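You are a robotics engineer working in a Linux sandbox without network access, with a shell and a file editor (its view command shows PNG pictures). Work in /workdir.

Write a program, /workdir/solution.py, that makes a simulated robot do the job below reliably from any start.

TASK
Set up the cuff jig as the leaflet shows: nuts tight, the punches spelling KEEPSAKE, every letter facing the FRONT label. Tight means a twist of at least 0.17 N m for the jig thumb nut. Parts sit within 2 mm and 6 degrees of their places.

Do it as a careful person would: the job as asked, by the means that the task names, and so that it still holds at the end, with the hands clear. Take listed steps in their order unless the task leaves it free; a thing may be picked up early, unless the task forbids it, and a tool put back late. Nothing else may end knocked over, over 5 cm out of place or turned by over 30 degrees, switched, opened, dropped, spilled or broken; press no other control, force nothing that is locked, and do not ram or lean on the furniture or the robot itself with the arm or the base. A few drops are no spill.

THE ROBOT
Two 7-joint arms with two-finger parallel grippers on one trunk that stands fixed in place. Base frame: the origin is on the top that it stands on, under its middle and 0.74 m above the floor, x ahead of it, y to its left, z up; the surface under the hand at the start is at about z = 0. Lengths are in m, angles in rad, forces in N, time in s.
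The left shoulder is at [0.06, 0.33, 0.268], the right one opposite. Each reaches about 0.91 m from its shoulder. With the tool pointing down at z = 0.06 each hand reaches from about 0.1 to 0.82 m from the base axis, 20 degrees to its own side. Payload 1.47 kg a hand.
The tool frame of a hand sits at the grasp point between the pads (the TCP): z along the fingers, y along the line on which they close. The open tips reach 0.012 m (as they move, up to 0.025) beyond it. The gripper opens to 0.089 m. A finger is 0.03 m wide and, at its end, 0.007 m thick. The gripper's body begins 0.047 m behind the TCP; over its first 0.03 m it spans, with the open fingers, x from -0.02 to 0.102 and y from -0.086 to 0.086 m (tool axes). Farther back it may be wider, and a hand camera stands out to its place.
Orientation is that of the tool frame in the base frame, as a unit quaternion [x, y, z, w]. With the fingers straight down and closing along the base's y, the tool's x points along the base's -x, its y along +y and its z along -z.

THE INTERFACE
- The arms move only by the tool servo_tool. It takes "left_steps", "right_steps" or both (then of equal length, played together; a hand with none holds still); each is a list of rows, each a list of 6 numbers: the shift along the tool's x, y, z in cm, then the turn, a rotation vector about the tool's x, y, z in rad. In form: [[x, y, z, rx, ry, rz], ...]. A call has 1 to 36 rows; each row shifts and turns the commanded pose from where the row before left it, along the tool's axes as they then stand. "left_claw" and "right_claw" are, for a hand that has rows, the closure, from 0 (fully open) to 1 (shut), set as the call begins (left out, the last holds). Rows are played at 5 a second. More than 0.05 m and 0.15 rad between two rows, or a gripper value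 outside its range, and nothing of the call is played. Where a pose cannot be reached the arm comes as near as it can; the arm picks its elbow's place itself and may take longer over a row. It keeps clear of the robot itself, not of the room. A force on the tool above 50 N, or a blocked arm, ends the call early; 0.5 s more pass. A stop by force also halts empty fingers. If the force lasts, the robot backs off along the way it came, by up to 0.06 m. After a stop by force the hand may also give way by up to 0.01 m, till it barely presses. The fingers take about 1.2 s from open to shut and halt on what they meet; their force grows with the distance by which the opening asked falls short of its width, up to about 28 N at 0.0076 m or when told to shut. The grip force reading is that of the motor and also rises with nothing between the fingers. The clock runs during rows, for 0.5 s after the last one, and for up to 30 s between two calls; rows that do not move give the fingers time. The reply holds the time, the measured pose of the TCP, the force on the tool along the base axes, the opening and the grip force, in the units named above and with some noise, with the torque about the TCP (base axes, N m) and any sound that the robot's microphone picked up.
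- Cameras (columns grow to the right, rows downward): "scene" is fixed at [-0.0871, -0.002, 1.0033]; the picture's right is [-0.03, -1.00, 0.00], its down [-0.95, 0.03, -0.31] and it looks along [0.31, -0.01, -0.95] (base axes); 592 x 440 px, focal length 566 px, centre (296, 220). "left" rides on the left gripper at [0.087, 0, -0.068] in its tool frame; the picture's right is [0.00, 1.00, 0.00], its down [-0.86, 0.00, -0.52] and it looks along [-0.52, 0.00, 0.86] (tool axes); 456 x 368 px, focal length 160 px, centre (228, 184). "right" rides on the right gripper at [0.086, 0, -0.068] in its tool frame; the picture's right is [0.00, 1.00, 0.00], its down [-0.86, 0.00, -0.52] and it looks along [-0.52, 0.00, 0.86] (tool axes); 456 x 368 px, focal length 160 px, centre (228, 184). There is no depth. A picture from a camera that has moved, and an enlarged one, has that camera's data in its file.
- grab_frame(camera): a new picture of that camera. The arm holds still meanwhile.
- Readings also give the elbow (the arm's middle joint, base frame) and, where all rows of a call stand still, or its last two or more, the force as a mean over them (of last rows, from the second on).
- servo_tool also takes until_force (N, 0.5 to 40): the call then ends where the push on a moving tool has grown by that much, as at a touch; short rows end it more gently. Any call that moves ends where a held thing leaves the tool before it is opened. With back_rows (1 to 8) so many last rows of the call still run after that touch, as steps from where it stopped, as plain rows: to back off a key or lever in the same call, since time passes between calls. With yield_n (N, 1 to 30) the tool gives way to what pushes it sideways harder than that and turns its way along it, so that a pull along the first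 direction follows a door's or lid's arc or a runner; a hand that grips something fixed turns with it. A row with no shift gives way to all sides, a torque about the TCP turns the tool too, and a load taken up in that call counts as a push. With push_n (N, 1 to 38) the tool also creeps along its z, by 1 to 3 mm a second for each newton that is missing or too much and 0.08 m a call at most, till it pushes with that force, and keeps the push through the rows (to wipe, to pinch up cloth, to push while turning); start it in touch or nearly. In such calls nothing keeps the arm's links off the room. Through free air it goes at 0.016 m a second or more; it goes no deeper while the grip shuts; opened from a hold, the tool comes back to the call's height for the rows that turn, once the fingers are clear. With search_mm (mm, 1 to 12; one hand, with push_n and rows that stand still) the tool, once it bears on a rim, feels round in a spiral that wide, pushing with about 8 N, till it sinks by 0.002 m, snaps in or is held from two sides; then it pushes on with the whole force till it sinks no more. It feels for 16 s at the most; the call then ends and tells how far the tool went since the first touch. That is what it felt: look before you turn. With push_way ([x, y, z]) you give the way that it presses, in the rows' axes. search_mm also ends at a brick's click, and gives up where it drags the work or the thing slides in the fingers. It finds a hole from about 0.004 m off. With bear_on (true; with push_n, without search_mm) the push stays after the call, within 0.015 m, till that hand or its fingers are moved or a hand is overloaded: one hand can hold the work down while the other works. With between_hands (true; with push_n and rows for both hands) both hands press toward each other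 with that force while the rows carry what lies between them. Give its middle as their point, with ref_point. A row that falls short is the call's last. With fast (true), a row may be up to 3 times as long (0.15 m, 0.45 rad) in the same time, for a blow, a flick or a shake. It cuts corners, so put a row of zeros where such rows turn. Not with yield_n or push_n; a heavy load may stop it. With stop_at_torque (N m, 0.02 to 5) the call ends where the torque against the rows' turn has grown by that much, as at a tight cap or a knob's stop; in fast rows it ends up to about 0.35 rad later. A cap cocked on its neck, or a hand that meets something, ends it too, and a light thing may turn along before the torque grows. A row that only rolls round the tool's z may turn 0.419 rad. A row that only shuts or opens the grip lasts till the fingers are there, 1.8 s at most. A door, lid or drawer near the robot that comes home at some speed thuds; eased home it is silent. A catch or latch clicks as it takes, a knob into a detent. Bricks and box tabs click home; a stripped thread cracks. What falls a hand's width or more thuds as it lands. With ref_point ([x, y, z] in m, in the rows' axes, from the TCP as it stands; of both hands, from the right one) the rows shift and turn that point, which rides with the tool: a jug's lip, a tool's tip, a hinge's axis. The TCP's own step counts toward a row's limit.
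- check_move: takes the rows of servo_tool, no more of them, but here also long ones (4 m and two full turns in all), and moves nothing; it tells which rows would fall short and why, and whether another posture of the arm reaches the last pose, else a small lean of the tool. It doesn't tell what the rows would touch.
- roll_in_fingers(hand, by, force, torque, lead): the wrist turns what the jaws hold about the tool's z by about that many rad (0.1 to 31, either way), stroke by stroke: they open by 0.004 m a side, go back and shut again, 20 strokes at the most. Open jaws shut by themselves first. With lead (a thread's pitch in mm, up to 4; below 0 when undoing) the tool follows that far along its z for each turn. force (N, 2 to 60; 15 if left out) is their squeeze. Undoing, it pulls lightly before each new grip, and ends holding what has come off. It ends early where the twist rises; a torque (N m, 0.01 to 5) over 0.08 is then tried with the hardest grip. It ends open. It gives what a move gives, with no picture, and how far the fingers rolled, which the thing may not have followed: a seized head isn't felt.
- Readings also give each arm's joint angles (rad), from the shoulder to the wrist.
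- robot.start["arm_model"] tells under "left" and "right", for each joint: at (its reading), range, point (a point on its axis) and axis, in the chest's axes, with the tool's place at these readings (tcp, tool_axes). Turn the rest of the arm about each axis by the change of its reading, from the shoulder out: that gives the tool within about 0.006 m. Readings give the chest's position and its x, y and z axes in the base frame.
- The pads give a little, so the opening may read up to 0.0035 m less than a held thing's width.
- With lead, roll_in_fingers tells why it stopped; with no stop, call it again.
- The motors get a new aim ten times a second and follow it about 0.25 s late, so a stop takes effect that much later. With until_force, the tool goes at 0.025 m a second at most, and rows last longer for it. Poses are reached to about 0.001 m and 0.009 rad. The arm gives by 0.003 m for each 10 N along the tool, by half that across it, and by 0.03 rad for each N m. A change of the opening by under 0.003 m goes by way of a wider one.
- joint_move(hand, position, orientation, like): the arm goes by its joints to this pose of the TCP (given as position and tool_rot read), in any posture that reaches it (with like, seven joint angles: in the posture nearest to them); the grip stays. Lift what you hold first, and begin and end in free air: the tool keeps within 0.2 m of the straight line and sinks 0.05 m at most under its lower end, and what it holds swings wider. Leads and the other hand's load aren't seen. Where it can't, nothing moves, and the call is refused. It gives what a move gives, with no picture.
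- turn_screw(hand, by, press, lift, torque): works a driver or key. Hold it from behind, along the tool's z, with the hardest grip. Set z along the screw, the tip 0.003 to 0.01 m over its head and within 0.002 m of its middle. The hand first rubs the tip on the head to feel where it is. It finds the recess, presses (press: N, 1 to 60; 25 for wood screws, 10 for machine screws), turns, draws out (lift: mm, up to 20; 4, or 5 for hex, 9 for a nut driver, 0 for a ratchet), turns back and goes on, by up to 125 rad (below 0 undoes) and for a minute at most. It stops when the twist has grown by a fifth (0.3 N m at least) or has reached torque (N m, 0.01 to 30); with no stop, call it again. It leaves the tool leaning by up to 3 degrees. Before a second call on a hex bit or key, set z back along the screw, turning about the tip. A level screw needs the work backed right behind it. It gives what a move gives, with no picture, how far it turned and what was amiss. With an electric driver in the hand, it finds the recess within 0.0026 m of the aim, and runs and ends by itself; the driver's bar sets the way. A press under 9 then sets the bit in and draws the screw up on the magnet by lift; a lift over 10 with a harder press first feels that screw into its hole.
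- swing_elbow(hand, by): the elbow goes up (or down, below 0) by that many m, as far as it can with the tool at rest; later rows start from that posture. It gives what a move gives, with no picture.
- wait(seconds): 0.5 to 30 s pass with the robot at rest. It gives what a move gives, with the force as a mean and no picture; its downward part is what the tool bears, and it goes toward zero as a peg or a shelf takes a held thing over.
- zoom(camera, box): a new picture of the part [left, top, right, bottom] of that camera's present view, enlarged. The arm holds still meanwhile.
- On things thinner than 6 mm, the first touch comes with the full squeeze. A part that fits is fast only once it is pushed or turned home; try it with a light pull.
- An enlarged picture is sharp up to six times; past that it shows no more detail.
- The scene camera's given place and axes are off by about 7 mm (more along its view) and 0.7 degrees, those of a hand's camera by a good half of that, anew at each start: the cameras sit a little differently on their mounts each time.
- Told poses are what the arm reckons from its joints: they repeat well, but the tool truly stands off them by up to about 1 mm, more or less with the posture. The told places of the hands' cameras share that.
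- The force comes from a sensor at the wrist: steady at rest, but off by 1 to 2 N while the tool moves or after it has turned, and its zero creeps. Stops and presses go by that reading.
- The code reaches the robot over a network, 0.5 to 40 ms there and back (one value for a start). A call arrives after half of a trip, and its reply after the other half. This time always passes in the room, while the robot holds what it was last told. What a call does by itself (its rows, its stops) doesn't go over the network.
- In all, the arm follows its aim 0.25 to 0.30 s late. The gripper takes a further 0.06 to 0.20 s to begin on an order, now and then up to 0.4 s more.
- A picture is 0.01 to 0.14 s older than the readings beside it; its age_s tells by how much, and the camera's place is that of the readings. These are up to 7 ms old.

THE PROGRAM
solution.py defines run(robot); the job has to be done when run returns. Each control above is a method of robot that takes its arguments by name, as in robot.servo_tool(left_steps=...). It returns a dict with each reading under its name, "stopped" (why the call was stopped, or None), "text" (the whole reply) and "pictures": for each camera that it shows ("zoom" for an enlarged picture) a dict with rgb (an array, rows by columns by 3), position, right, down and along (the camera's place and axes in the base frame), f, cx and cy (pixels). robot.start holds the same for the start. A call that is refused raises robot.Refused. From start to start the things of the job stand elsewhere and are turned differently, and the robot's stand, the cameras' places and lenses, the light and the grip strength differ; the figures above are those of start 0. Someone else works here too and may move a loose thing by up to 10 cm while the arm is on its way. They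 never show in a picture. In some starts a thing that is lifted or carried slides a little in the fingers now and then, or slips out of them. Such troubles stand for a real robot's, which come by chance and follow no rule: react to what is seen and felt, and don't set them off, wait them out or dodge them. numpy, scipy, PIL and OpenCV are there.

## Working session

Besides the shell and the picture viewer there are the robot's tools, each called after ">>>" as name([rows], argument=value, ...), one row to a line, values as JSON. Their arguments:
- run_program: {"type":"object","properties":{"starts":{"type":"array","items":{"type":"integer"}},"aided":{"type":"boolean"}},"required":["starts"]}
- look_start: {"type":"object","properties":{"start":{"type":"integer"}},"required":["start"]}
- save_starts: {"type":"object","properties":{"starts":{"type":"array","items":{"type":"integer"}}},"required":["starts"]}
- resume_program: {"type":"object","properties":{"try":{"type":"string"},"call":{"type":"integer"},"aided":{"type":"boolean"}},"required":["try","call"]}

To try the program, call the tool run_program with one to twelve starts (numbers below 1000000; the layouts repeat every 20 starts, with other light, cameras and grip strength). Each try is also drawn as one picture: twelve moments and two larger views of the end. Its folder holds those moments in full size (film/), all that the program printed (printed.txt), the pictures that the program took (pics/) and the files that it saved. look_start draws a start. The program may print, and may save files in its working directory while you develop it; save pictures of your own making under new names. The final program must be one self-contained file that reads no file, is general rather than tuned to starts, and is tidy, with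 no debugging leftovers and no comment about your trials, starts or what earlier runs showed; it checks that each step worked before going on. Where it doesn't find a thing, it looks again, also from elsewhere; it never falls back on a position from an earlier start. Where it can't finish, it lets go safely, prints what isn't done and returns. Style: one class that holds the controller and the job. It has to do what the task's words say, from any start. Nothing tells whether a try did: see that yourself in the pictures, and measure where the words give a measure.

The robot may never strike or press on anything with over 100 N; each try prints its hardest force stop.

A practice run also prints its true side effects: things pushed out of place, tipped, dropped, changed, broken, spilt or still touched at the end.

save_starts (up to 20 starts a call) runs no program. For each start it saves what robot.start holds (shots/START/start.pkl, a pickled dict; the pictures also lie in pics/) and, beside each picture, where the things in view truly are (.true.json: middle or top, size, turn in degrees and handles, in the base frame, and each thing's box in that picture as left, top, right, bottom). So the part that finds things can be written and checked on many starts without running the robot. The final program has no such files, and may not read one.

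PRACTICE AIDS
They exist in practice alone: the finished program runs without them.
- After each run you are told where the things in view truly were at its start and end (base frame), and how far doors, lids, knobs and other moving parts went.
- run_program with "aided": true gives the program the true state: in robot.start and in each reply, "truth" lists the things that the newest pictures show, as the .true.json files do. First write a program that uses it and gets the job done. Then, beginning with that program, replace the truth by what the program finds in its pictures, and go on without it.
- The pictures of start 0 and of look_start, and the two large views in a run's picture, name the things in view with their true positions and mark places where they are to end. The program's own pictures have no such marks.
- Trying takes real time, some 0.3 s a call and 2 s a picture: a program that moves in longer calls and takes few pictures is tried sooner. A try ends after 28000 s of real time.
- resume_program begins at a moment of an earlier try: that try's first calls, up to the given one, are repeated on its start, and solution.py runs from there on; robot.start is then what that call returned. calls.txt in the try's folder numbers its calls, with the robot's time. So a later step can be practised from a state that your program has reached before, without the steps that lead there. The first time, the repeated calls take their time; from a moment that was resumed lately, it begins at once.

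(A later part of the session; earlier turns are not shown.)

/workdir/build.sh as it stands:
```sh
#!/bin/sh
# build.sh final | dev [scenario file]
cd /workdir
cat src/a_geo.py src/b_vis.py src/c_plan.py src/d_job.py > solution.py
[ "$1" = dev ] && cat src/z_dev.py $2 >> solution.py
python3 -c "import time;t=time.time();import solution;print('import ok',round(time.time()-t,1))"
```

View /workdir/runs/044_start150/film.png

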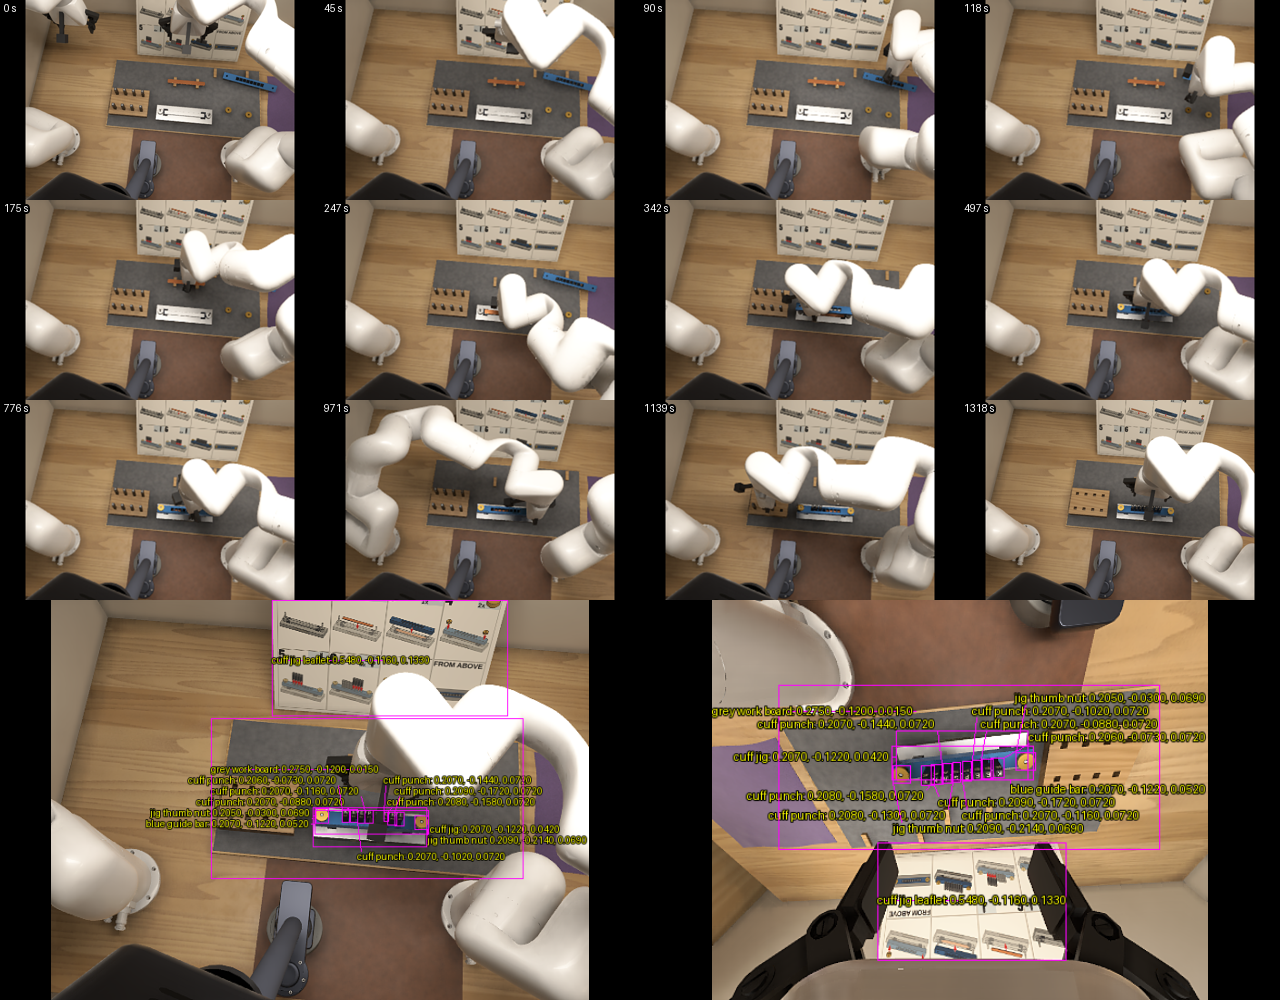

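```bash
cd /workdir && ./build.sh final && cp solution.py sol_047.py && mkdir -p src_v10 && cp src/*.py src_v10/ && awk 'length>120' solution.py | wc -l; grep -c -E "pickle|truth|harness|open\(" solution.py; head -22 solution.py; tail -5 solution.py
```

```text
import ok 1.3
0
0
"""Set up the cuff jig: blank, guide bar, two tight thumb nuts, punches that spell KEEPSAKE.

Lengths are in mm, turns in degrees, poses are 4x4 matrices in the base frame.  Things are
found by matching the edges of their shapes in pictures of the working hand's camera.
"""
from functools import cache
from itertools import chain, combinations, islice, product
from types import SimpleNamespace as Record

import cv2
import numpy as np
from numpy.linalg import inv, norm
from scipy.optimize import least_squares
from scipy.spatial.transform import Rotation

WORD = "KEEPSAKE"
TWIST = 0.25  # N m, safely over the 0.17 N m that counts as tight
UP = np.array([0.0, 0.0, 1.0])
UPRIGHT = 0.85  # least upward part of the axis of a punch that may stand in a hole
SIDES = (-1, 1)


                self.review()


def run(robot):
    CuffJigJob(robot).run()
```

>>> run_program(starts=[160,161,162,163,164,165,166,167,168,169])

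```text
start 160: the program ran to its end; ended at 1190 s after 499 calls; force stops 0; side effects: none; picture: runs/047_start160/film.png
truly, at the start (base frame, m): copper cuff blank middle [0.335, -0.12, 0.021], turned -90.0 degrees; blue guide bar middle [0.315, -0.356, 0.018], turned -71.0 degrees; cuff punch middle [0.26, 0.113, 0.047], turned -90.0 degrees; cuff punch middle [0.2, 0.147, 0.047], turned -90.0 degrees; cuff punch middle [0.26, 0.045, 0.047], turned -90.0 degrees; cuff punch middle [0.2, 0.079, 0.047], turned -90.0 degrees; cuff punch middle [0.26, 0.147, 0.047], turned -90.0 degrees; cuff punch middle [0.2, 0.113, 0.047], turned -90.0 degrees; cuff punch middle [0.2, 0.045, 0.047], turned -90.0 degrees; cuff punch middle [0.26, 0.079, 0.047], turned -90.0 degrees; jig thumb nut middle [0.235, -0.29, 0.015], turned -90.0 degrees; jig thumb nut middle [0.235, -0.355, 0.015], turned -90.0 degrees; cuff jig leaflet middle [0.542, -0.069, 0.133], turned -89.0 degrees; grey work board middle [0.275, -0.12, 0.015], turned -90.0 degrees; cuff jig middle [0.2, -0.12, 0.042], turned -90.0 degrees
truly, at the end (base frame, m): copper cuff blank middle [0.2, -0.121, 0.036], turned -90.0 degrees; blue guide bar middle [0.2, -0.12, 0.052], turned 90.0 degrees; cuff punch middle [0.2, -0.155, 0.072], turned -90.0 degrees; cuff punch middle [0.2, -0.169, 0.072], turned -90.0 degrees; cuff punch middle [0.2, -0.085, 0.072], turned -91.0 degrees; cuff punch middle [0.2, -0.113, 0.072], turned -90.0 degrees; cuff punch middle [0.2, -0.126, 0.072], turned -90.0 degrees; cuff punch middle [0.2, -0.141, 0.072], turned -91.0 degrees; cuff punch middle [0.2, -0.07, 0.072], turned -90.0 degrees; cuff punch middle [0.2, -0.099, 0.072], turned -90.0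 degrees; jig thumb nut middle [0.2, -0.028, 0.069], turned -158.0 degrees; jig thumb nut middle [0.2, -0.212, 0.069], turned -81.0 degrees; cuff jig middle [0.2, -0.12, 0.042], turned -90.0 degrees; grey work board middle [0.275, -0.12, 0.015], turned -90.0 degrees; cuff jig leaflet middle [0.542, -0.069, 0.133], turned -89.0 degrees

start 161: the program ran to its end; ended at 1178 s after 485 calls; force stops 0; side effects: none; picture: runs/047_start161/film.png
truly, at the start (base frame, m): copper cuff blank middle [0.335, -0.07, 0.021], turned -90.0 degrees; blue guide bar middle [0.39, -0.25, 0.026], turned -90.0 degrees; cuff punch middle [0.26, 0.163, 0.047], turned -90.0 degrees; cuff punch middle [0.2, 0.197, 0.047], turned -90.0 degrees; cuff punch middle [0.26, 0.095, 0.047], turned -90.0 degrees; cuff punch middle [0.2, 0.129, 0.047], turned -90.0 degrees; cuff punch middle [0.26, 0.197, 0.047], turned -90.0 degrees; cuff punch middle [0.2, 0.163, 0.047], turned -90.0 degrees; cuff punch middle [0.2, 0.095, 0.047], turned -90.0 degrees; cuff punch middle [0.26, 0.129, 0.047], turned -90.0 degrees; jig thumb nut middle [0.235, -0.24, 0.015], turned -90.0 degrees; jig thumb nut middle [0.235, -0.305, 0.015], turned -90.0 degrees; cuff jig leaflet middle [0.539, -0.059, 0.133], turned -89.0 degrees; grey work board middle [0.275, -0.07, 0.015], turned -90.0 degrees; cuff jig middle [0.2, -0.07, 0.042], turned -90.0 degrees
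truly, at the end (base frame, m): copper cuff blank middle [0.2, -0.07, 0.036], turned -90.0 degrees; blue guide bar middle [0.2, -0.069, 0.052], turned -90.0 degrees; cuff punch middle [0.2, -0.104, 0.072], turned -90.0 degrees; cuff punch middle [0.2, -0.118, 0.072], turned -90.0 degrees; cuff punch middle [0.2, -0.034, 0.072], turned -90.0 degrees; cuff punch middle [0.2, -0.062, 0.072], turned -90.0 degrees; cuff punch middle [0.199, -0.076, 0.072], turned -90.0 degrees; cuff punch middle [0.2, -0.09, 0.072], turned -90.0 degrees; cuff punch middle [0.2, -0.02, 0.072], turned -91.0 degrees; cuff punch middle [0.2, -0.048, 0.072], turned -90.0 degrees; jig thumb nut middle [0.2, 0.022, 0.069], turned 18.0 degrees; jig thumb nut middle [0.2, -0.162, 0.069], turned -139.0 degrees; cuff jig middle [0.2, -0.07, 0.042], turned -90.0 degrees; grey work board middle [0.275, -0.07, 0.015], turned -90.0 degrees; cuff jig leaflet middle [0.539, -0.059, 0.133], turned -89.0 degrees

start 162: the program ran to its end; ended at 1263 s after 506 calls; force stops 0; side effects: none; picture: runs/047_start162/film.png
truly, at the start (base frame, m): copper cuff blank middle [0.335, -0.12, 0.021], turned -90.0 degrees; blue guide bar middle [0.352, -0.399, 0.018], turned -90.0 degrees; cuff punch middle [0.26, 0.113, 0.047], turned -90.0 degrees; cuff punch middle [0.2, 0.147, 0.047], turned -90.0 degrees; cuff punch middle [0.26, 0.045, 0.047], turned -90.0 degrees; cuff punch middle [0.2, 0.079, 0.047], turned -90.0 degrees; cuff punch middle [0.26, 0.147, 0.047], turned -90.0 degrees; cuff punch middle [0.2, 0.113, 0.047], turned -90.0 degrees; cuff punch middle [0.2, 0.045, 0.047], turned -90.0 degrees; cuff punch middle [0.26, 0.079, 0.047], turned -90.0 degrees;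 jig thumb nut middle [0.221, -0.291, 0.015], turned -64.0 degrees; jig thumb nut middle [0.235, -0.355, 0.015], turned -90.0 degrees; cuff jig leaflet middle [0.536, -0.105, 0.133], turned -91.0 degrees; grey work board middle [0.275, -0.12, 0.015], turned -90.0 degrees; cuff jig middle [0.2, -0.12, 0.042], turned -90.0 degrees
truly, at the end (base frame, m): copper cuff blank middle [0.2, -0.12, 0.036], turned 90.0 degrees; blue guide bar middle [0.2, -0.119, 0.052], turned -90.0 degrees; cuff punch middle [0.201, -0.154, 0.072], turned -90.0 degrees; cuff punch middle [0.201, -0.169, 0.072], turned -90.0 degrees; cuff punch middle [0.201, -0.085, 0.072], turned -90.0 degrees; cuff punch middle [0.2, -0.112, 0.072], turned -89.0 degrees; cuff punch middle [0.2, -0.127, 0.072], turned -90.0 degrees; cuff punch middle [0.2, -0.14, 0.072], turned -89.0 degrees; cuff punch middle [0.201, -0.07, 0.072], turned -90.0 degrees; cuff punch middle [0.201, -0.098, 0.072], turned -90.0 degrees; jig thumb nut middle [0.2, -0.212, 0.069], turned -23.0 degrees; jig thumb nut middle [0.2, -0.028, 0.069], turned -4.0 degrees; cuff jig middle [0.2, -0.12, 0.042], turned -90.0 degrees; grey work board middle [0.275, -0.12, 0.015], turned -90.0 degrees; cuff jig leaflet middle [0.536, -0.105, 0.133], turned -91.0 degrees

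start 163: the program ran to its end; ended at 1362 s after 588 calls; force stops 0; side effects: none; picture: runs/047_start163/film.png
truly, at the start (base frame, m): copper cuff blank middle [0.335, -0.12, 0.021], turned -90.0 degrees; blue guide bar middle [0.438, -0.333, 0.01], turned -89.0 degrees; cuff punch middle [0.26, 0.113, 0.047], turned -90.0 degrees; cuff punch middle [0.2, 0.147, 0.047], turned -90.0 degrees; cuff punch middle [0.26, 0.045, 0.047], turned -90.0 degrees; cuff punch middle [0.2, 0.079, 0.047], turned -90.0 degrees; cuff punch middle [0.26, 0.147, 0.047], turned -90.0 degrees; cuff punch middle [0.2, 0.113, 0.047], turned -90.0 degrees; cuff punch middle [0.2, 0.045, 0.047], turned -90.0 degrees; cuff punch middle [0.26, 0.079, 0.047], turned -90.0 degrees; jig thumb nut middle [0.232, -0.266, 0.015], turned -105.0 degrees; jig thumb nut middle [0.218, -0.345, 0.015], turned 103.0 degrees; cuff jig leaflet middle [0.546, -0.119, 0.133], turned -89.0 degrees; grey work board middle [0.275, -0.12, 0.015], turned -90.0 degrees; cuff jig middle [0.2, -0.12, 0.042], turned -90.0 degrees
truly, at the end (base frame, m): copper cuff blank middle [0.2, -0.121, 0.036], turned -90.0 degrees; blue guide bar middle [0.2, -0.12, 0.052], turned -90.0 degrees; cuff punch middle [0.201, -0.155, 0.072], turned -90.0 degrees; cuff punch middle [0.2, -0.169, 0.072], turned -90.0 degrees; cuff punch middle [0.2, -0.085, 0.072], turned -90.0 degrees; cuff punch middle [0.2, -0.113, 0.072], turned -90.0 degrees; cuff punch middle [0.201, -0.127, 0.072], turned -90.0 degrees; cuff punch middle [0.2, -0.141, 0.072], turned -91.0 degrees; cuff punch middle [0.2, -0.071, 0.072], turned -90.0 degrees; cuff punch middle [0.2, -0.099, 0.072], turned -91.0 degrees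; jig thumb nut middle [0.2, -0.028, 0.069], turned 80.0 degrees; jig thumb nut middle [0.2, -0.212, 0.069], turned 105.0 degrees; cuff jig middle [0.2, -0.12, 0.042], turned -90.0 degrees; grey work board middle [0.275, -0.12, 0.015], turned -90.0 degrees; cuff jig leaflet middle [0.546, -0.119, 0.133], turned -89.0 degrees

start 164: the program ran to its end; ended at 1181 s after 501 calls; force stops 0; side effects: none; picture: runs/047_start164/film.png
truly, at the start (base frame, m): copper cuff blank middle [0.335, -0.12, 0.021], turned -90.0 degrees; blue guide bar middle [0.313, -0.315, 0.018], turned -76.0 degrees; cuff punch middle [0.26, 0.113, 0.047], turned -90.0 degrees; cuff punch middle [0.2, 0.147, 0.047], turned -90.0 degrees; cuff punch middle [0.26, 0.045, 0.047], turned -90.0 degrees; cuff punch middle [0.2, 0.079, 0.047], turned -90.0 degrees; cuff punch middle [0.26, 0.147, 0.047], turned -90.0 degrees; cuff punch middle [0.2, 0.113, 0.047], turned -90.0 degrees; cuff punch middle [0.2, 0.045, 0.047], turned -90.0 degrees; cuff punch middle [0.26, 0.079, 0.047], turned -90.0 degrees; jig thumb nut middle [0.235, -0.29, 0.015], turned -90.0 degrees; jig thumb nut middle [0.235, -0.355, 0.015], turned -90.0 degrees; cuff jig leaflet middle [0.537, -0.082, 0.133], turned -91.0 degrees; grey work board middle [0.275, -0.12, 0.015], turned -90.0 degrees; cuff jig middle [0.2, -0.12, 0.042], turned -90.0 degrees
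truly, at the end (base frame, m): copper cuff blank middle [0.2, -0.12, 0.036], turned -90.0 degrees; blue guide bar middle [0.2, -0.12, 0.052], turned 90.0 degrees; cuff punch middle [0.199, -0.154, 0.072], turned -90.0 degrees; cuff punch middle [0.2, -0.169, 0.072], turned -90.0 degrees; cuff punch middle [0.2, -0.085, 0.072], turned -90.0 degrees; cuff punch middle [0.2, -0.113, 0.072], turned -91.0 degrees; cuff punch middle [0.2, -0.127, 0.072], turned -90.0 degrees; cuff punch middle [0.2, -0.14, 0.072], turned -90.0 degrees; cuff punch middle [0.2, -0.071, 0.072], turned -90.0 degrees; cuff punch middle [0.2, -0.099, 0.072], turned -90.0 degrees; jig thumb nut middle [0.2, -0.028, 0.069], turned 170.0 degrees; jig thumb nut middle [0.2, -0.212, 0.069], turned -84.0 degrees; cuff jig middle [0.2, -0.12, 0.042], turned -90.0 degrees; grey work board middle [0.275, -0.12, 0.015], turned -90.0 degrees; cuff jig leaflet middle [0.537, -0.082, 0.133], turned -91.0 degrees

start 165: the program ran to its end; ended at 1245 s after 522 calls; force stops 0; side effects: none; picture: runs/047_start165/film.png
truly, at the start (base frame, m): copper cuff blank middle [0.335, -0.07, 0.021], turned -90.0 degrees; blue guide bar middle [0.355, -0.317, 0.022], turned -68.0 degrees; cuff punch middle [0.26, 0.163, 0.047], turned -90.0 degrees; cuff punch middle [0.2, 0.197, 0.047], turned -90.0 degrees; cuff punch middle [0.26, 0.095, 0.047], turned -90.0 degrees; cuff punch middle [0.2, 0.129, 0.047], turned -90.0 degrees; cuff punch middle [0.26, 0.197, 0.047], turned -90.0 degrees; cuff punch middle [0.2, 0.163, 0.047], turned -90.0 degrees; cuff punch middle [0.2, 0.095, 0.047], turned -90.0 degrees; cuff punch middle [0.26, 0.129, 0.047], turned -90.0 degrees;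 jig thumb nut middle [0.248, -0.212, 0.015], turned 152.0 degrees; jig thumb nut middle [0.235, -0.305, 0.015], turned -90.0 degrees; cuff jig leaflet middle [0.548, -0.032, 0.133], turned -91.0 degrees; grey work board middle [0.275, -0.07, 0.015], turned -90.0 degrees; cuff jig middle [0.2, -0.07, 0.042], turned -90.0 degrees
truly, at the end (base frame, m): copper cuff blank middle [0.2, -0.07, 0.036], turned -90.0 degrees; blue guide bar middle [0.199, -0.07, 0.052], turned 90.0 degrees; cuff punch middle [0.2, -0.105, 0.072], turned -90.0 degrees; cuff punch middle [0.199, -0.119, 0.072], turned -90.0 degrees; cuff punch middle [0.2, -0.035, 0.072], turned -91.0 degrees; cuff punch middle [0.2, -0.063, 0.072], turned -90.0 degrees; cuff punch middle [0.2, -0.077, 0.072], turned -90.0 degrees; cuff punch middle [0.199, -0.091, 0.072], turned -91.0 degrees; cuff punch middle [0.2, -0.021, 0.072], turned -91.0 degrees; cuff punch middle [0.2, -0.049, 0.072], turned -90.0 degrees; jig thumb nut middle [0.199, 0.022, 0.069], turned -102.0 degrees; jig thumb nut middle [0.2, -0.162, 0.069], turned -9.0 degrees; cuff jig middle [0.199, -0.07, 0.042], turned -90.0 degrees; grey work board middle [0.275, -0.07, 0.015], turned -90.0 degrees; cuff jig leaflet middle [0.548, -0.032, 0.133], turned -91.0 degrees

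start 166: the program ran to its end; ended at 1156 s after 480 calls; force stops 0; side effects: none; picture: runs/047_start166/film.png
truly, at the start (base frame, m): copper cuff blank middle [0.335, -0.12, 0.021], turned -90.0 degrees; blue guide bar middle [0.394, -0.346, 0.026], turned 101.0 degrees; cuff punch middle [0.26, 0.113, 0.047], turned -90.0 degrees; cuff punch middle [0.2, 0.147, 0.047], turned -90.0 degrees; cuff punch middle [0.26, 0.045, 0.047], turned -90.0 degrees; cuff punch middle [0.2, 0.079, 0.047], turned -90.0 degrees; cuff punch middle [0.26, 0.147, 0.047], turned -90.0 degrees; cuff punch middle [0.2, 0.113, 0.047], turned -90.0 degrees; cuff punch middle [0.2, 0.045, 0.047], turned -90.0 degrees; cuff punch middle [0.26, 0.079, 0.047], turned -90.0 degrees; jig thumb nut middle [0.235, -0.29, 0.015], turned -90.0 degrees; jig thumb nut middle [0.235, -0.355, 0.015], turned -90.0 degrees; cuff jig leaflet middle [0.542, -0.12, 0.133], turned -90.0 degrees; grey work board middle [0.275, -0.12, 0.015], turned -90.0 degrees; cuff jig middle [0.2, -0.12, 0.042], turned -90.0 degrees
truly, at the end (base frame, m): copper cuff blank middle [0.2, -0.12, 0.036], turned 90.0 degrees; blue guide bar middle [0.2, -0.12, 0.052], turned 90.0 degrees; cuff punch middle [0.2, -0.155, 0.072], turned -90.0 degrees; cuff punch middle [0.2, -0.169, 0.072], turned -91.0 degrees; cuff punch middle [0.2, -0.085, 0.072], turned -90.0 degrees; cuff punch middle [0.2, -0.113, 0.072], turned -91.0 degrees; cuff punch middle [0.2, -0.127, 0.072], turned -90.0 degrees; cuff punch middle [0.2, -0.141, 0.072], turned -90.0 degrees; cuff punch middle [0.2, -0.071, 0.072], turned -90.0 degrees; cuff punch middle [0.2, -0.099, 0.072], turned -91.0 degrees; jig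 thumb nut middle [0.2, -0.212, 0.069], turned -57.0 degrees; jig thumb nut middle [0.2, -0.028, 0.069], turned 17.0 degrees; cuff jig middle [0.2, -0.12, 0.042], turned -90.0 degrees; grey work board middle [0.275, -0.12, 0.015], turned -90.0 degrees; cuff jig leaflet middle [0.542, -0.12, 0.133], turned -90.0 degrees

start 167: the program ran to its end; ended at 1306 s after 547 calls; force stops 0; side effects: none; picture: runs/047_start167/film.png
truly, at the start (base frame, m): copper cuff blank middle [0.335, -0.12, 0.021], turned -90.0 degrees; blue guide bar middle [0.38, -0.408, 0.018], turned -2.0 degrees; cuff punch middle [0.26, 0.113, 0.047], turned -90.0 degrees; cuff punch middle [0.2, 0.147, 0.047], turned -90.0 degrees; cuff punch middle [0.26, 0.045, 0.047], turned -90.0 degrees; cuff punch middle [0.2, 0.079, 0.047], turned -90.0 degrees; cuff punch middle [0.26, 0.147, 0.047], turned -90.0 degrees; cuff punch middle [0.2, 0.113, 0.047], turned -90.0 degrees; cuff punch middle [0.2, 0.045, 0.047], turned -90.0 degrees; cuff punch middle [0.26, 0.079, 0.047], turned -90.0 degrees; jig thumb nut middle [0.245, -0.257, 0.015], turned -178.0 degrees; jig thumb nut middle [0.235, -0.355, 0.015], turned -90.0 degrees; cuff jig leaflet middle [0.544, -0.13, 0.133], turned -92.0 degrees; grey work board middle [0.275, -0.12, 0.015], turned -90.0 degrees; cuff jig middle [0.2, -0.12, 0.042], turned -90.0 degrees
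truly, at the end (base frame, m): copper cuff blank middle [0.2, -0.119, 0.036], turned 90.0 degrees; blue guide bar middle [0.2, -0.12, 0.052], turned 90.0 degrees; cuff punch middle [0.2, -0.154, 0.072], turned -90.0 degrees; cuff punch middle [0.199, -0.169, 0.072], turned -90.0 degrees; cuff punch middle [0.2, -0.085, 0.072], turned -90.0 degrees; cuff punch middle [0.199, -0.113, 0.072], turned -90.0 degrees; cuff punch middle [0.2, -0.127, 0.072], turned -90.0 degrees; cuff punch middle [0.2, -0.14, 0.072], turned -91.0 degrees; cuff punch middle [0.2, -0.071, 0.072], turned -90.0 degrees; cuff punch middle [0.2, -0.099, 0.072], turned -90.0 degrees; jig thumb nut middle [0.2, -0.028, 0.069], turned 82.0 degrees; jig thumb nut middle [0.2, -0.212, 0.069], turned -77.0 degrees; cuff jig middle [0.2, -0.12, 0.042], turned -90.0 degrees; grey work board middle [0.275, -0.12, 0.015], turned -90.0 degrees; cuff jig leaflet middle [0.544, -0.13, 0.133], turned -92.0 degrees

start 168: the program ran to its end; ended at 1279 s after 552 calls; force stops 0; side effects: none; picture: runs/047_start168/film.png
truly, at the start (base frame, m): copper cuff blank middle [0.385, -0.12, 0.021], turned -90.0 degrees; blue guide bar middle [0.396, -0.401, 0.022], turned -113.0 degrees; cuff punch middle [0.31, 0.113, 0.047], turned -90.0 degrees; cuff punch middle [0.25, 0.147, 0.047], turned -90.0 degrees; cuff punch middle [0.31, 0.045, 0.047], turned -90.0 degrees; cuff punch middle [0.25, 0.079, 0.047], turned -90.0 degrees; cuff punch middle [0.31, 0.147, 0.047], turned -90.0 degrees; cuff punch middle [0.25, 0.113, 0.047], turned -90.0 degrees; cuff punch middle [0.25, 0.045, 0.047], turned -90.0 degrees; cuff punch middle [0.31, 0.079, 0.047], turned -90.0 degrees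; jig thumb nut middle [0.302, -0.26, 0.015], turned 143.0 degrees; jig thumb nut middle [0.29, -0.329, 0.015], turned 168.0 degrees; grey work board middle [0.325, -0.12, 0.015], turned -90.0 degrees; cuff jig leaflet middle [0.6, -0.107, 0.133], turned -90.0 degrees; cuff jig middle [0.25, -0.12, 0.042], turned -90.0 degrees
truly, at the end (base frame, m): copper cuff blank middle [0.25, -0.12, 0.036], turned -90.0 degrees; blue guide bar middle [0.25, -0.12, 0.052], turned 90.0 degrees; cuff punch middle [0.25, -0.154, 0.072], turned -90.0 degrees; cuff punch middle [0.25, -0.169, 0.072], turned -90.0 degrees; cuff punch middle [0.25, -0.085, 0.072], turned -90.0 degrees; cuff punch middle [0.25, -0.113, 0.072], turned -90.0 degrees; cuff punch middle [0.25, -0.127, 0.072], turned -90.0 degrees; cuff punch middle [0.25, -0.141, 0.072], turned -90.0 degrees; cuff punch middle [0.25, -0.071, 0.072], turned -91.0 degrees; cuff punch middle [0.25, -0.098, 0.072], turned -90.0 degrees; jig thumb nut middle [0.25, -0.028, 0.069], turned 8.0 degrees; jig thumb nut middle [0.25, -0.212, 0.069], turned -176.0 degrees; cuff jig middle [0.25, -0.12, 0.042], turned -90.0 degrees; grey work board middle [0.325, -0.12, 0.015], turned -90.0 degrees; cuff jig leaflet middle [0.6, -0.107, 0.133], turned -90.0 degrees

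start 169: the program ran to its end; ended at 1271 s after 544 calls; force stops 0; side effects: none; picture: runs/047_start169/film.png
truly, at the start (base frame, m): copper cuff blank middle [0.335, -0.12, 0.021], turned -90.0 degrees; blue guide bar middle [0.315, -0.414, 0.018], turned 8.0 degrees; cuff punch middle [0.26, 0.113, 0.047], turned -90.0 degrees; cuff punch middle [0.2, 0.147, 0.047], turned -90.0 degrees; cuff punch middle [0.26, 0.147, 0.047], turned -90.0 degrees; cuff punch middle [0.2, 0.113, 0.047], turned -90.0 degrees; cuff punch middle [0.26, 0.079, 0.047], turned -90.0 degrees; jig thumb nut middle [0.235, -0.29, 0.015], turned -90.0 degrees; jig thumb nut middle [0.218, -0.351, 0.015], turned 128.0 degrees; cuff jig leaflet middle [0.54, -0.117, 0.133], turned -91.0 degrees; grey work board middle [0.275, -0.12, 0.015], turned -90.0 degrees; cuff jig middle [0.2, -0.12, 0.042], turned -90.0 degrees
truly, at the end (base frame, m): copper cuff blank middle [0.2, -0.12, 0.036], turned 90.0 degrees; blue guide bar middle [0.2, -0.121, 0.052], turned -90.0 degrees; cuff punch middle [0.201, -0.155, 0.072], turned -90.0 degrees; cuff punch middle [0.201, -0.17, 0.072], turned -90.0 degrees; cuff punch middle [0.2, -0.086, 0.072], turned -91.0 degrees; cuff punch middle [0.201, -0.113, 0.072], turned -90.0 degrees; cuff punch middle [0.2, -0.128, 0.072], turned -90.0 degrees; cuff punch middle [0.201, -0.141, 0.072], turned -90.0 degrees; cuff punch middle [0.2, -0.072, 0.072], turned -89.0 degrees; cuff punch middle [0.2, -0.099, 0.072], turned -90.0 degrees; jig thumb nut middle [0.201, -0.212, 0.069], turned -64.0 degrees; jig thumb nut middle [0.2, -0.028, 0.069], turned -47.0 degrees; cuff jig middle [0.201, -0.12, 0.042], turned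 -90.0 degrees; grey work board middle [0.275, -0.12, 0.015], turned -90.0 degrees; cuff jig leaflet middle [0.54, -0.117, 0.133], turned -91.0 degrees
```

```bash
cd /workdir && cmp solution.py runs/047_start169/solution.py && echo same && wc -c runs/047_start16*/printed.txt | tail -1 && python3 - <<'E'
import glob,cv2,numpy as np,re
ims=[]
for n in range(160,170):
    f=sorted(glob.glob(f'runs/047_start{n}/pics/*zoom*.png'),key=lambda p:int(re.findall(r'(\d+)_',p.split('/')[-1])[0]))
    calls=[l.split()[-1] for l in open(f'runs/047_start{n}/calls.txt') if l[0].isdigit()]
    s=''.join({'zoom':'z','joint_move':'J','servo_tool':'s','roll_in_fingers':'R'}.get(c,'?') for c in calls)
    s=re.sub(r'(Jz{1,2}){3,}',lambda m:'<%d>'%m.group(0).count('J'),s)
    s=re.sub(r's{2,}',lambda m:'%d'%len(m.group(0)),s)
    print(n,len(f),s)
    for p in f[-4:-2]:
        im=cv2.resize(cv2.imread(p),(380,306),interpolation=cv2.INTER_AREA); cv2.putText(im,str(n),(5,22),0,0.7,(0,0,255),2); ims.append(im)
cv2.imwrite('v/end047.png',np.vstack([np.hstack(ims[i:i+4]) for i in range(0,20,4)]))
E
```

```text
same
0 total
160 163 Js<21>s<12>J2zz6zz2zz9<6>J2zzz6zzszz9<8>J2z2<9>J2z6zsz8<6>J2z6zsz5<6>J2z5RsRsR4<9>sJs<4>sJ2z5RRR5<6>sJs<3>J2z6zsz4zsJ2z6zsz3zsJ2z6zsz3zs<6>J2z6zsz3zsJ2z6zsz3zsJ2z6zsz3zsJ2z6zsz3zsJ2z6zsz3zs<6>s
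161 158 Js<16>s<3>s<12>J2zz6zz2zz8<6>J2zzz6zzszz9<9>J2z6zsz5<6>J2z5zsz8<6>J2z5RRsR4<9>sJs<4>J2z5RsRsR5<6>sJs<3>J2z6zsz4zsJ2z6zsz3zsJzs<5>J2z6zsz3zsJ2z6zsz3zsJ2z6zsz3zsJ2z6zsz3zsJ2z6zsz3zs<6>J2z6zsz3zs<6>s
162 166 Js<16>s<18>J2zz6zzszz8<6>J2zzz5zzszz7<8>J2z6zsz10<6>J2z6zsz8<6>J2z5RRR4<9>sJs<4>sJ2z5RsRsR5<6>sJs<3>J2z6zsz3zsJ2z6zsz4zs<6>J2z7zsz3zs<6>J2z6z2z3zsJ2z6zsz3zsJ2z6zsz3zsJ2z6z2z3zs<6>J2z6z3z3zs<6>s
163 188 Js<16>s<3>s<12>J2zz6zzszz6zzs<3>2zzszz6zz9<6>sJ2zzz9zzszz9<9>sJ2zzz7zzszz8<3>s<3>s<3>sJ2zzz6zzszz5<8>J2z6z2z9<6>J2z6zsz8<6>J2z5RsRR4<9>sJs<4>sJ2z5RRR5<6>sJs<3>J2z6zsz4zsJ2z6z2z4zsJ2z6zsz3zsJ2z6zsz3zsJ2z6zsz4zsJ2z6zsz3zsJ2z6zsz3zsJ2z6zsz3zs<6>s
164 162 Js<33>J2zz6zzszz6zzs<3>3zzszz7<6>J2zzz7zzszz8<8>J2z6zsz7<6>J2z6zsz8<6>J2z5RRsR4<9>sJs<4>sJ2z5RRsR5<6>sJs<3>J2z6zsz3zsJ2z6zsz3zsJ2z6zsz4zs<6>J2z6zsz3zsJ2z6zsz4zsJ2z6zsz3zsJ2z6z2z4zsJ2z6z3z3zs<6>s
165 173 Js<22>s<19>J2zz8zzszz9<6>J2zzz6zzs<3>2zzszz10<9>J2z6zsz7<6>J2z6zsz9<6>J2z5RRsR4<9>sJs<4>J2z4RRR4<6>sJs<3>J2z6zsz4zsJ2z6zsz3zsJ2z6zsz4zsJzs<5>J2z6z2z3zsJ2z6zsz3zsJ2z6zsz3zsJ2z6z2z3zs<6>J2z7zsz3zs<6>s
166 154 Js<16>s<3>s<15>J2zz6zz3zz9<6>J2zzz6zzszz4<8>J2z6zsz9<6>J2z6zsz8<6>J2z5RRsR4<9>sJs<4>sJ2z4RRR5<6>sJs<3>J2z6z2z3zsJ2z6zsz4zsJ2z6zsz4zs<6>J2z6zsz4zsJ2z6zsz4zsJ2z6zsz3zsJ2z6zsz3zsJ2z6zsz3zs<6>s
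167 182 Js<16>sJzJzsJzs<12>J2zz6zzszz9<6>J2zzz6zzszz8<8>J2z6zsz8<6>J2z8<9>s<6>J2z5z2z7<6>J2z3RRsR4<9>sJs<4>sJ2z5RsRsR5<6>sJs<3>J2z6z2z4zsJ2z6z2z3zs<6>J2z6zsz3zs<6>J2z6z2z3zsJ2z6z2z4zsJ2z6zsz3zsJ2z6zsz3zs<6>J2z6zsz3zs<6>s
168 189 Js<22>s<12>J2zz6zzszz9<6>J2zzz6zz2zz8<9>J2z8<9>s<6>J2z6zsz4<6>J2z8<6>s<6>J2z6zsz5<6>J2z5RRR4<9>J2z2RRR4<6>J2z6zsz4zsJ2z6zsz4zsJ2z6zsz5zsJzs<5>J2z6zsz4zsJzs<5>J2z6zsz3zsJ2z6zsz3zsJ2z6zsz3zsJ2z6zsz3zsJzs<5>s
169 181 Js<16>s<5>s<12>J2zz6zzszz6zzs<3>3zzszz5<6>J2zzz6zzszz9<8>J2z5zsz9<6>J2z2<12>J2z6zsz9<6>J2z5RRsR4<9>sJs<4>sJ2z5RRsR5<6>sJs<3>J2z6zsz5zsJ2z6z3z4zsJ2z6zsz3zs<6>J2z6zsz3zsJ2z6zsz3zsJ2z6zsz3zsJ2z6zsz3zs<6>J2z6zsz3zs<6>s
```

View /workdir/v/end047.png

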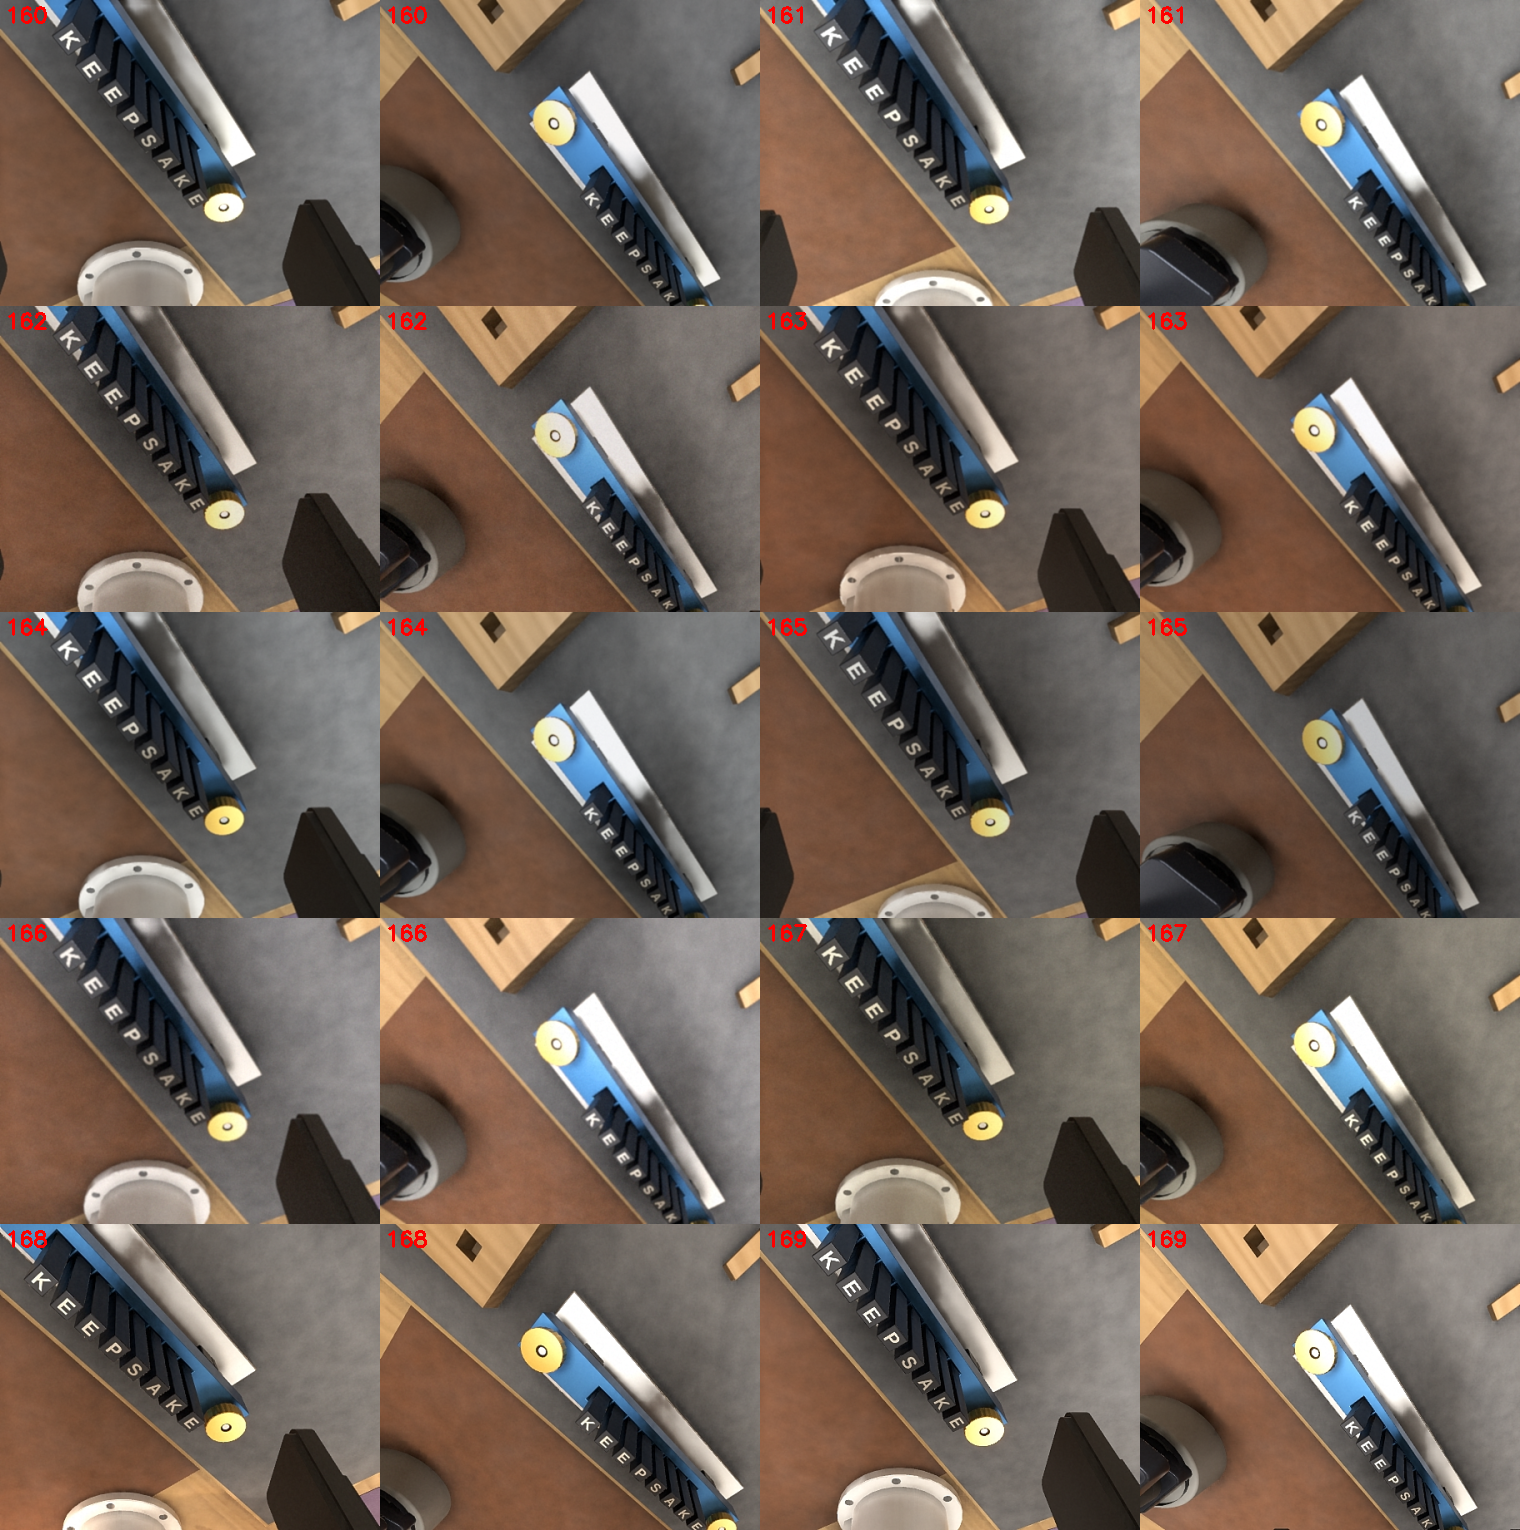

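```bash
cd /workdir && cmp solution.py sol_047.py && echo identical && python3 -m py_compile solution.py && echo compiles && wc -l solution.py && grep -nE "^class |^def |open\(|pickle|truth|imwrite|\.save\(" solution.py
```

```text
identical
compiles
1686 solution.py
25:def frame(shift=(0, 0, 0), turn=(0, 0, 0)):
35:def yawed(degrees):
42:def raised(pose, height):
46:def placed(pose, points):
51:def turn_of(pose):
55:def apart(a, b):
60:def second(pair):
64:def unit(vectors):
68:def along(start, end):
77:def downward(position, yaw, pitch=0):
84:def line(a, b, step=3.0):
92:def loop(corners, step=3.0):
96:def square(x, half_x, half_y, z):
100:def circle(x, radius, z):
106:def rounded(half_x, half_y, radius, z):
114:def corners_of(box):
118:def edges_of(box):
122:def skin(box, step=3.0):
129:def as_boxes(rows):
133:def make_shape(colour, boxes=(), rounds=(), marks=(), step=3.0):
172:def fingertip(opening):
177:def hand_boxes(opening):
188:def finger_shape(opening):
201:def blocked(points, eye, boxes, rounds=(), slack=0.2):
219:def screened(points, eye, scene):
228:def distance_to(boxes, points):
242:def make_shot(picture, tool, mount, opening, grey):
253:def mask(shot, points):
261:def project(shot, points):
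266:def rays(shot, pixels):
271:def on_level(shot, pixels, height):
276:def cell(shot, pixels):
283:def sample(image, pixels):
287:def in_sight(shot, points, scene):
292:def ramp(value, low, high):
296:def colour_map(shot, colour):
319:def edge_map(shot):
336:def outline_of(shape):
349:def bright_tip(poses, shots):
360:def tint(shape, poses, shots):
378:def coppery(pose, shot):
384:def rate(shape, poses, shots):
403:def segments(shot, colour):
417:def edge_guesses(shape, shots, floor):
444:def blob_guesses(shape, shots, floor):
457:def distinct(poses, scores, count, distance, angle):
467:def nudged(poses, steps, axes):
474:def climb(shape, poses, shots, spread, axes=np.eye(3), tries=40, rounds=5):
487:def measure(shot, shape, pose, reach, scene=()):
521:def leverage(edges, origin, axes):
526:def robust_step(slopes, offsets, reach, leeway, so_far):
536:def fit(members, pose, shots, leeway=(9, 9, 9, 9, 9, 9), axes=np.eye(3), scene=(), reach=2.0, anchor=None):
554:def detect(shape, shots, floor, allowed=None, count=12):
571:def fit_mount(shots, guesses, scene=()):
608:def patch(shot, pose, half_x, half_y):
614:def chamfer_evidence(pose, shots):
626:def glyph(strokes):
641:def lettering(pose, shots, scene=()):
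654:def read_punch(pose, shots, scene=()):
662:def fit_held(part, expected, shots, scene):
693:def pads(depths, offsets, pitches=range(0, 360, 15)):
699:def handling(shape, closings, spots, ways, **traits):
715:def turns(*vectors):
746:def map_cell(points):
752:def headroom(heights, poses, points):
759:def hand_skin(width, gap):
766:def leaning(tools):
774:def dead_end_test(shape, price, holders):
790:def backed(tool, distance):
795:def levelled(pose, axes, limit=6):
804:def target(plan):
809:def make_thing(name, shape, base=None, seat=(0, 0, 0), letter=None):
815:class CuffJigJob:
1685:def run(robot):
```

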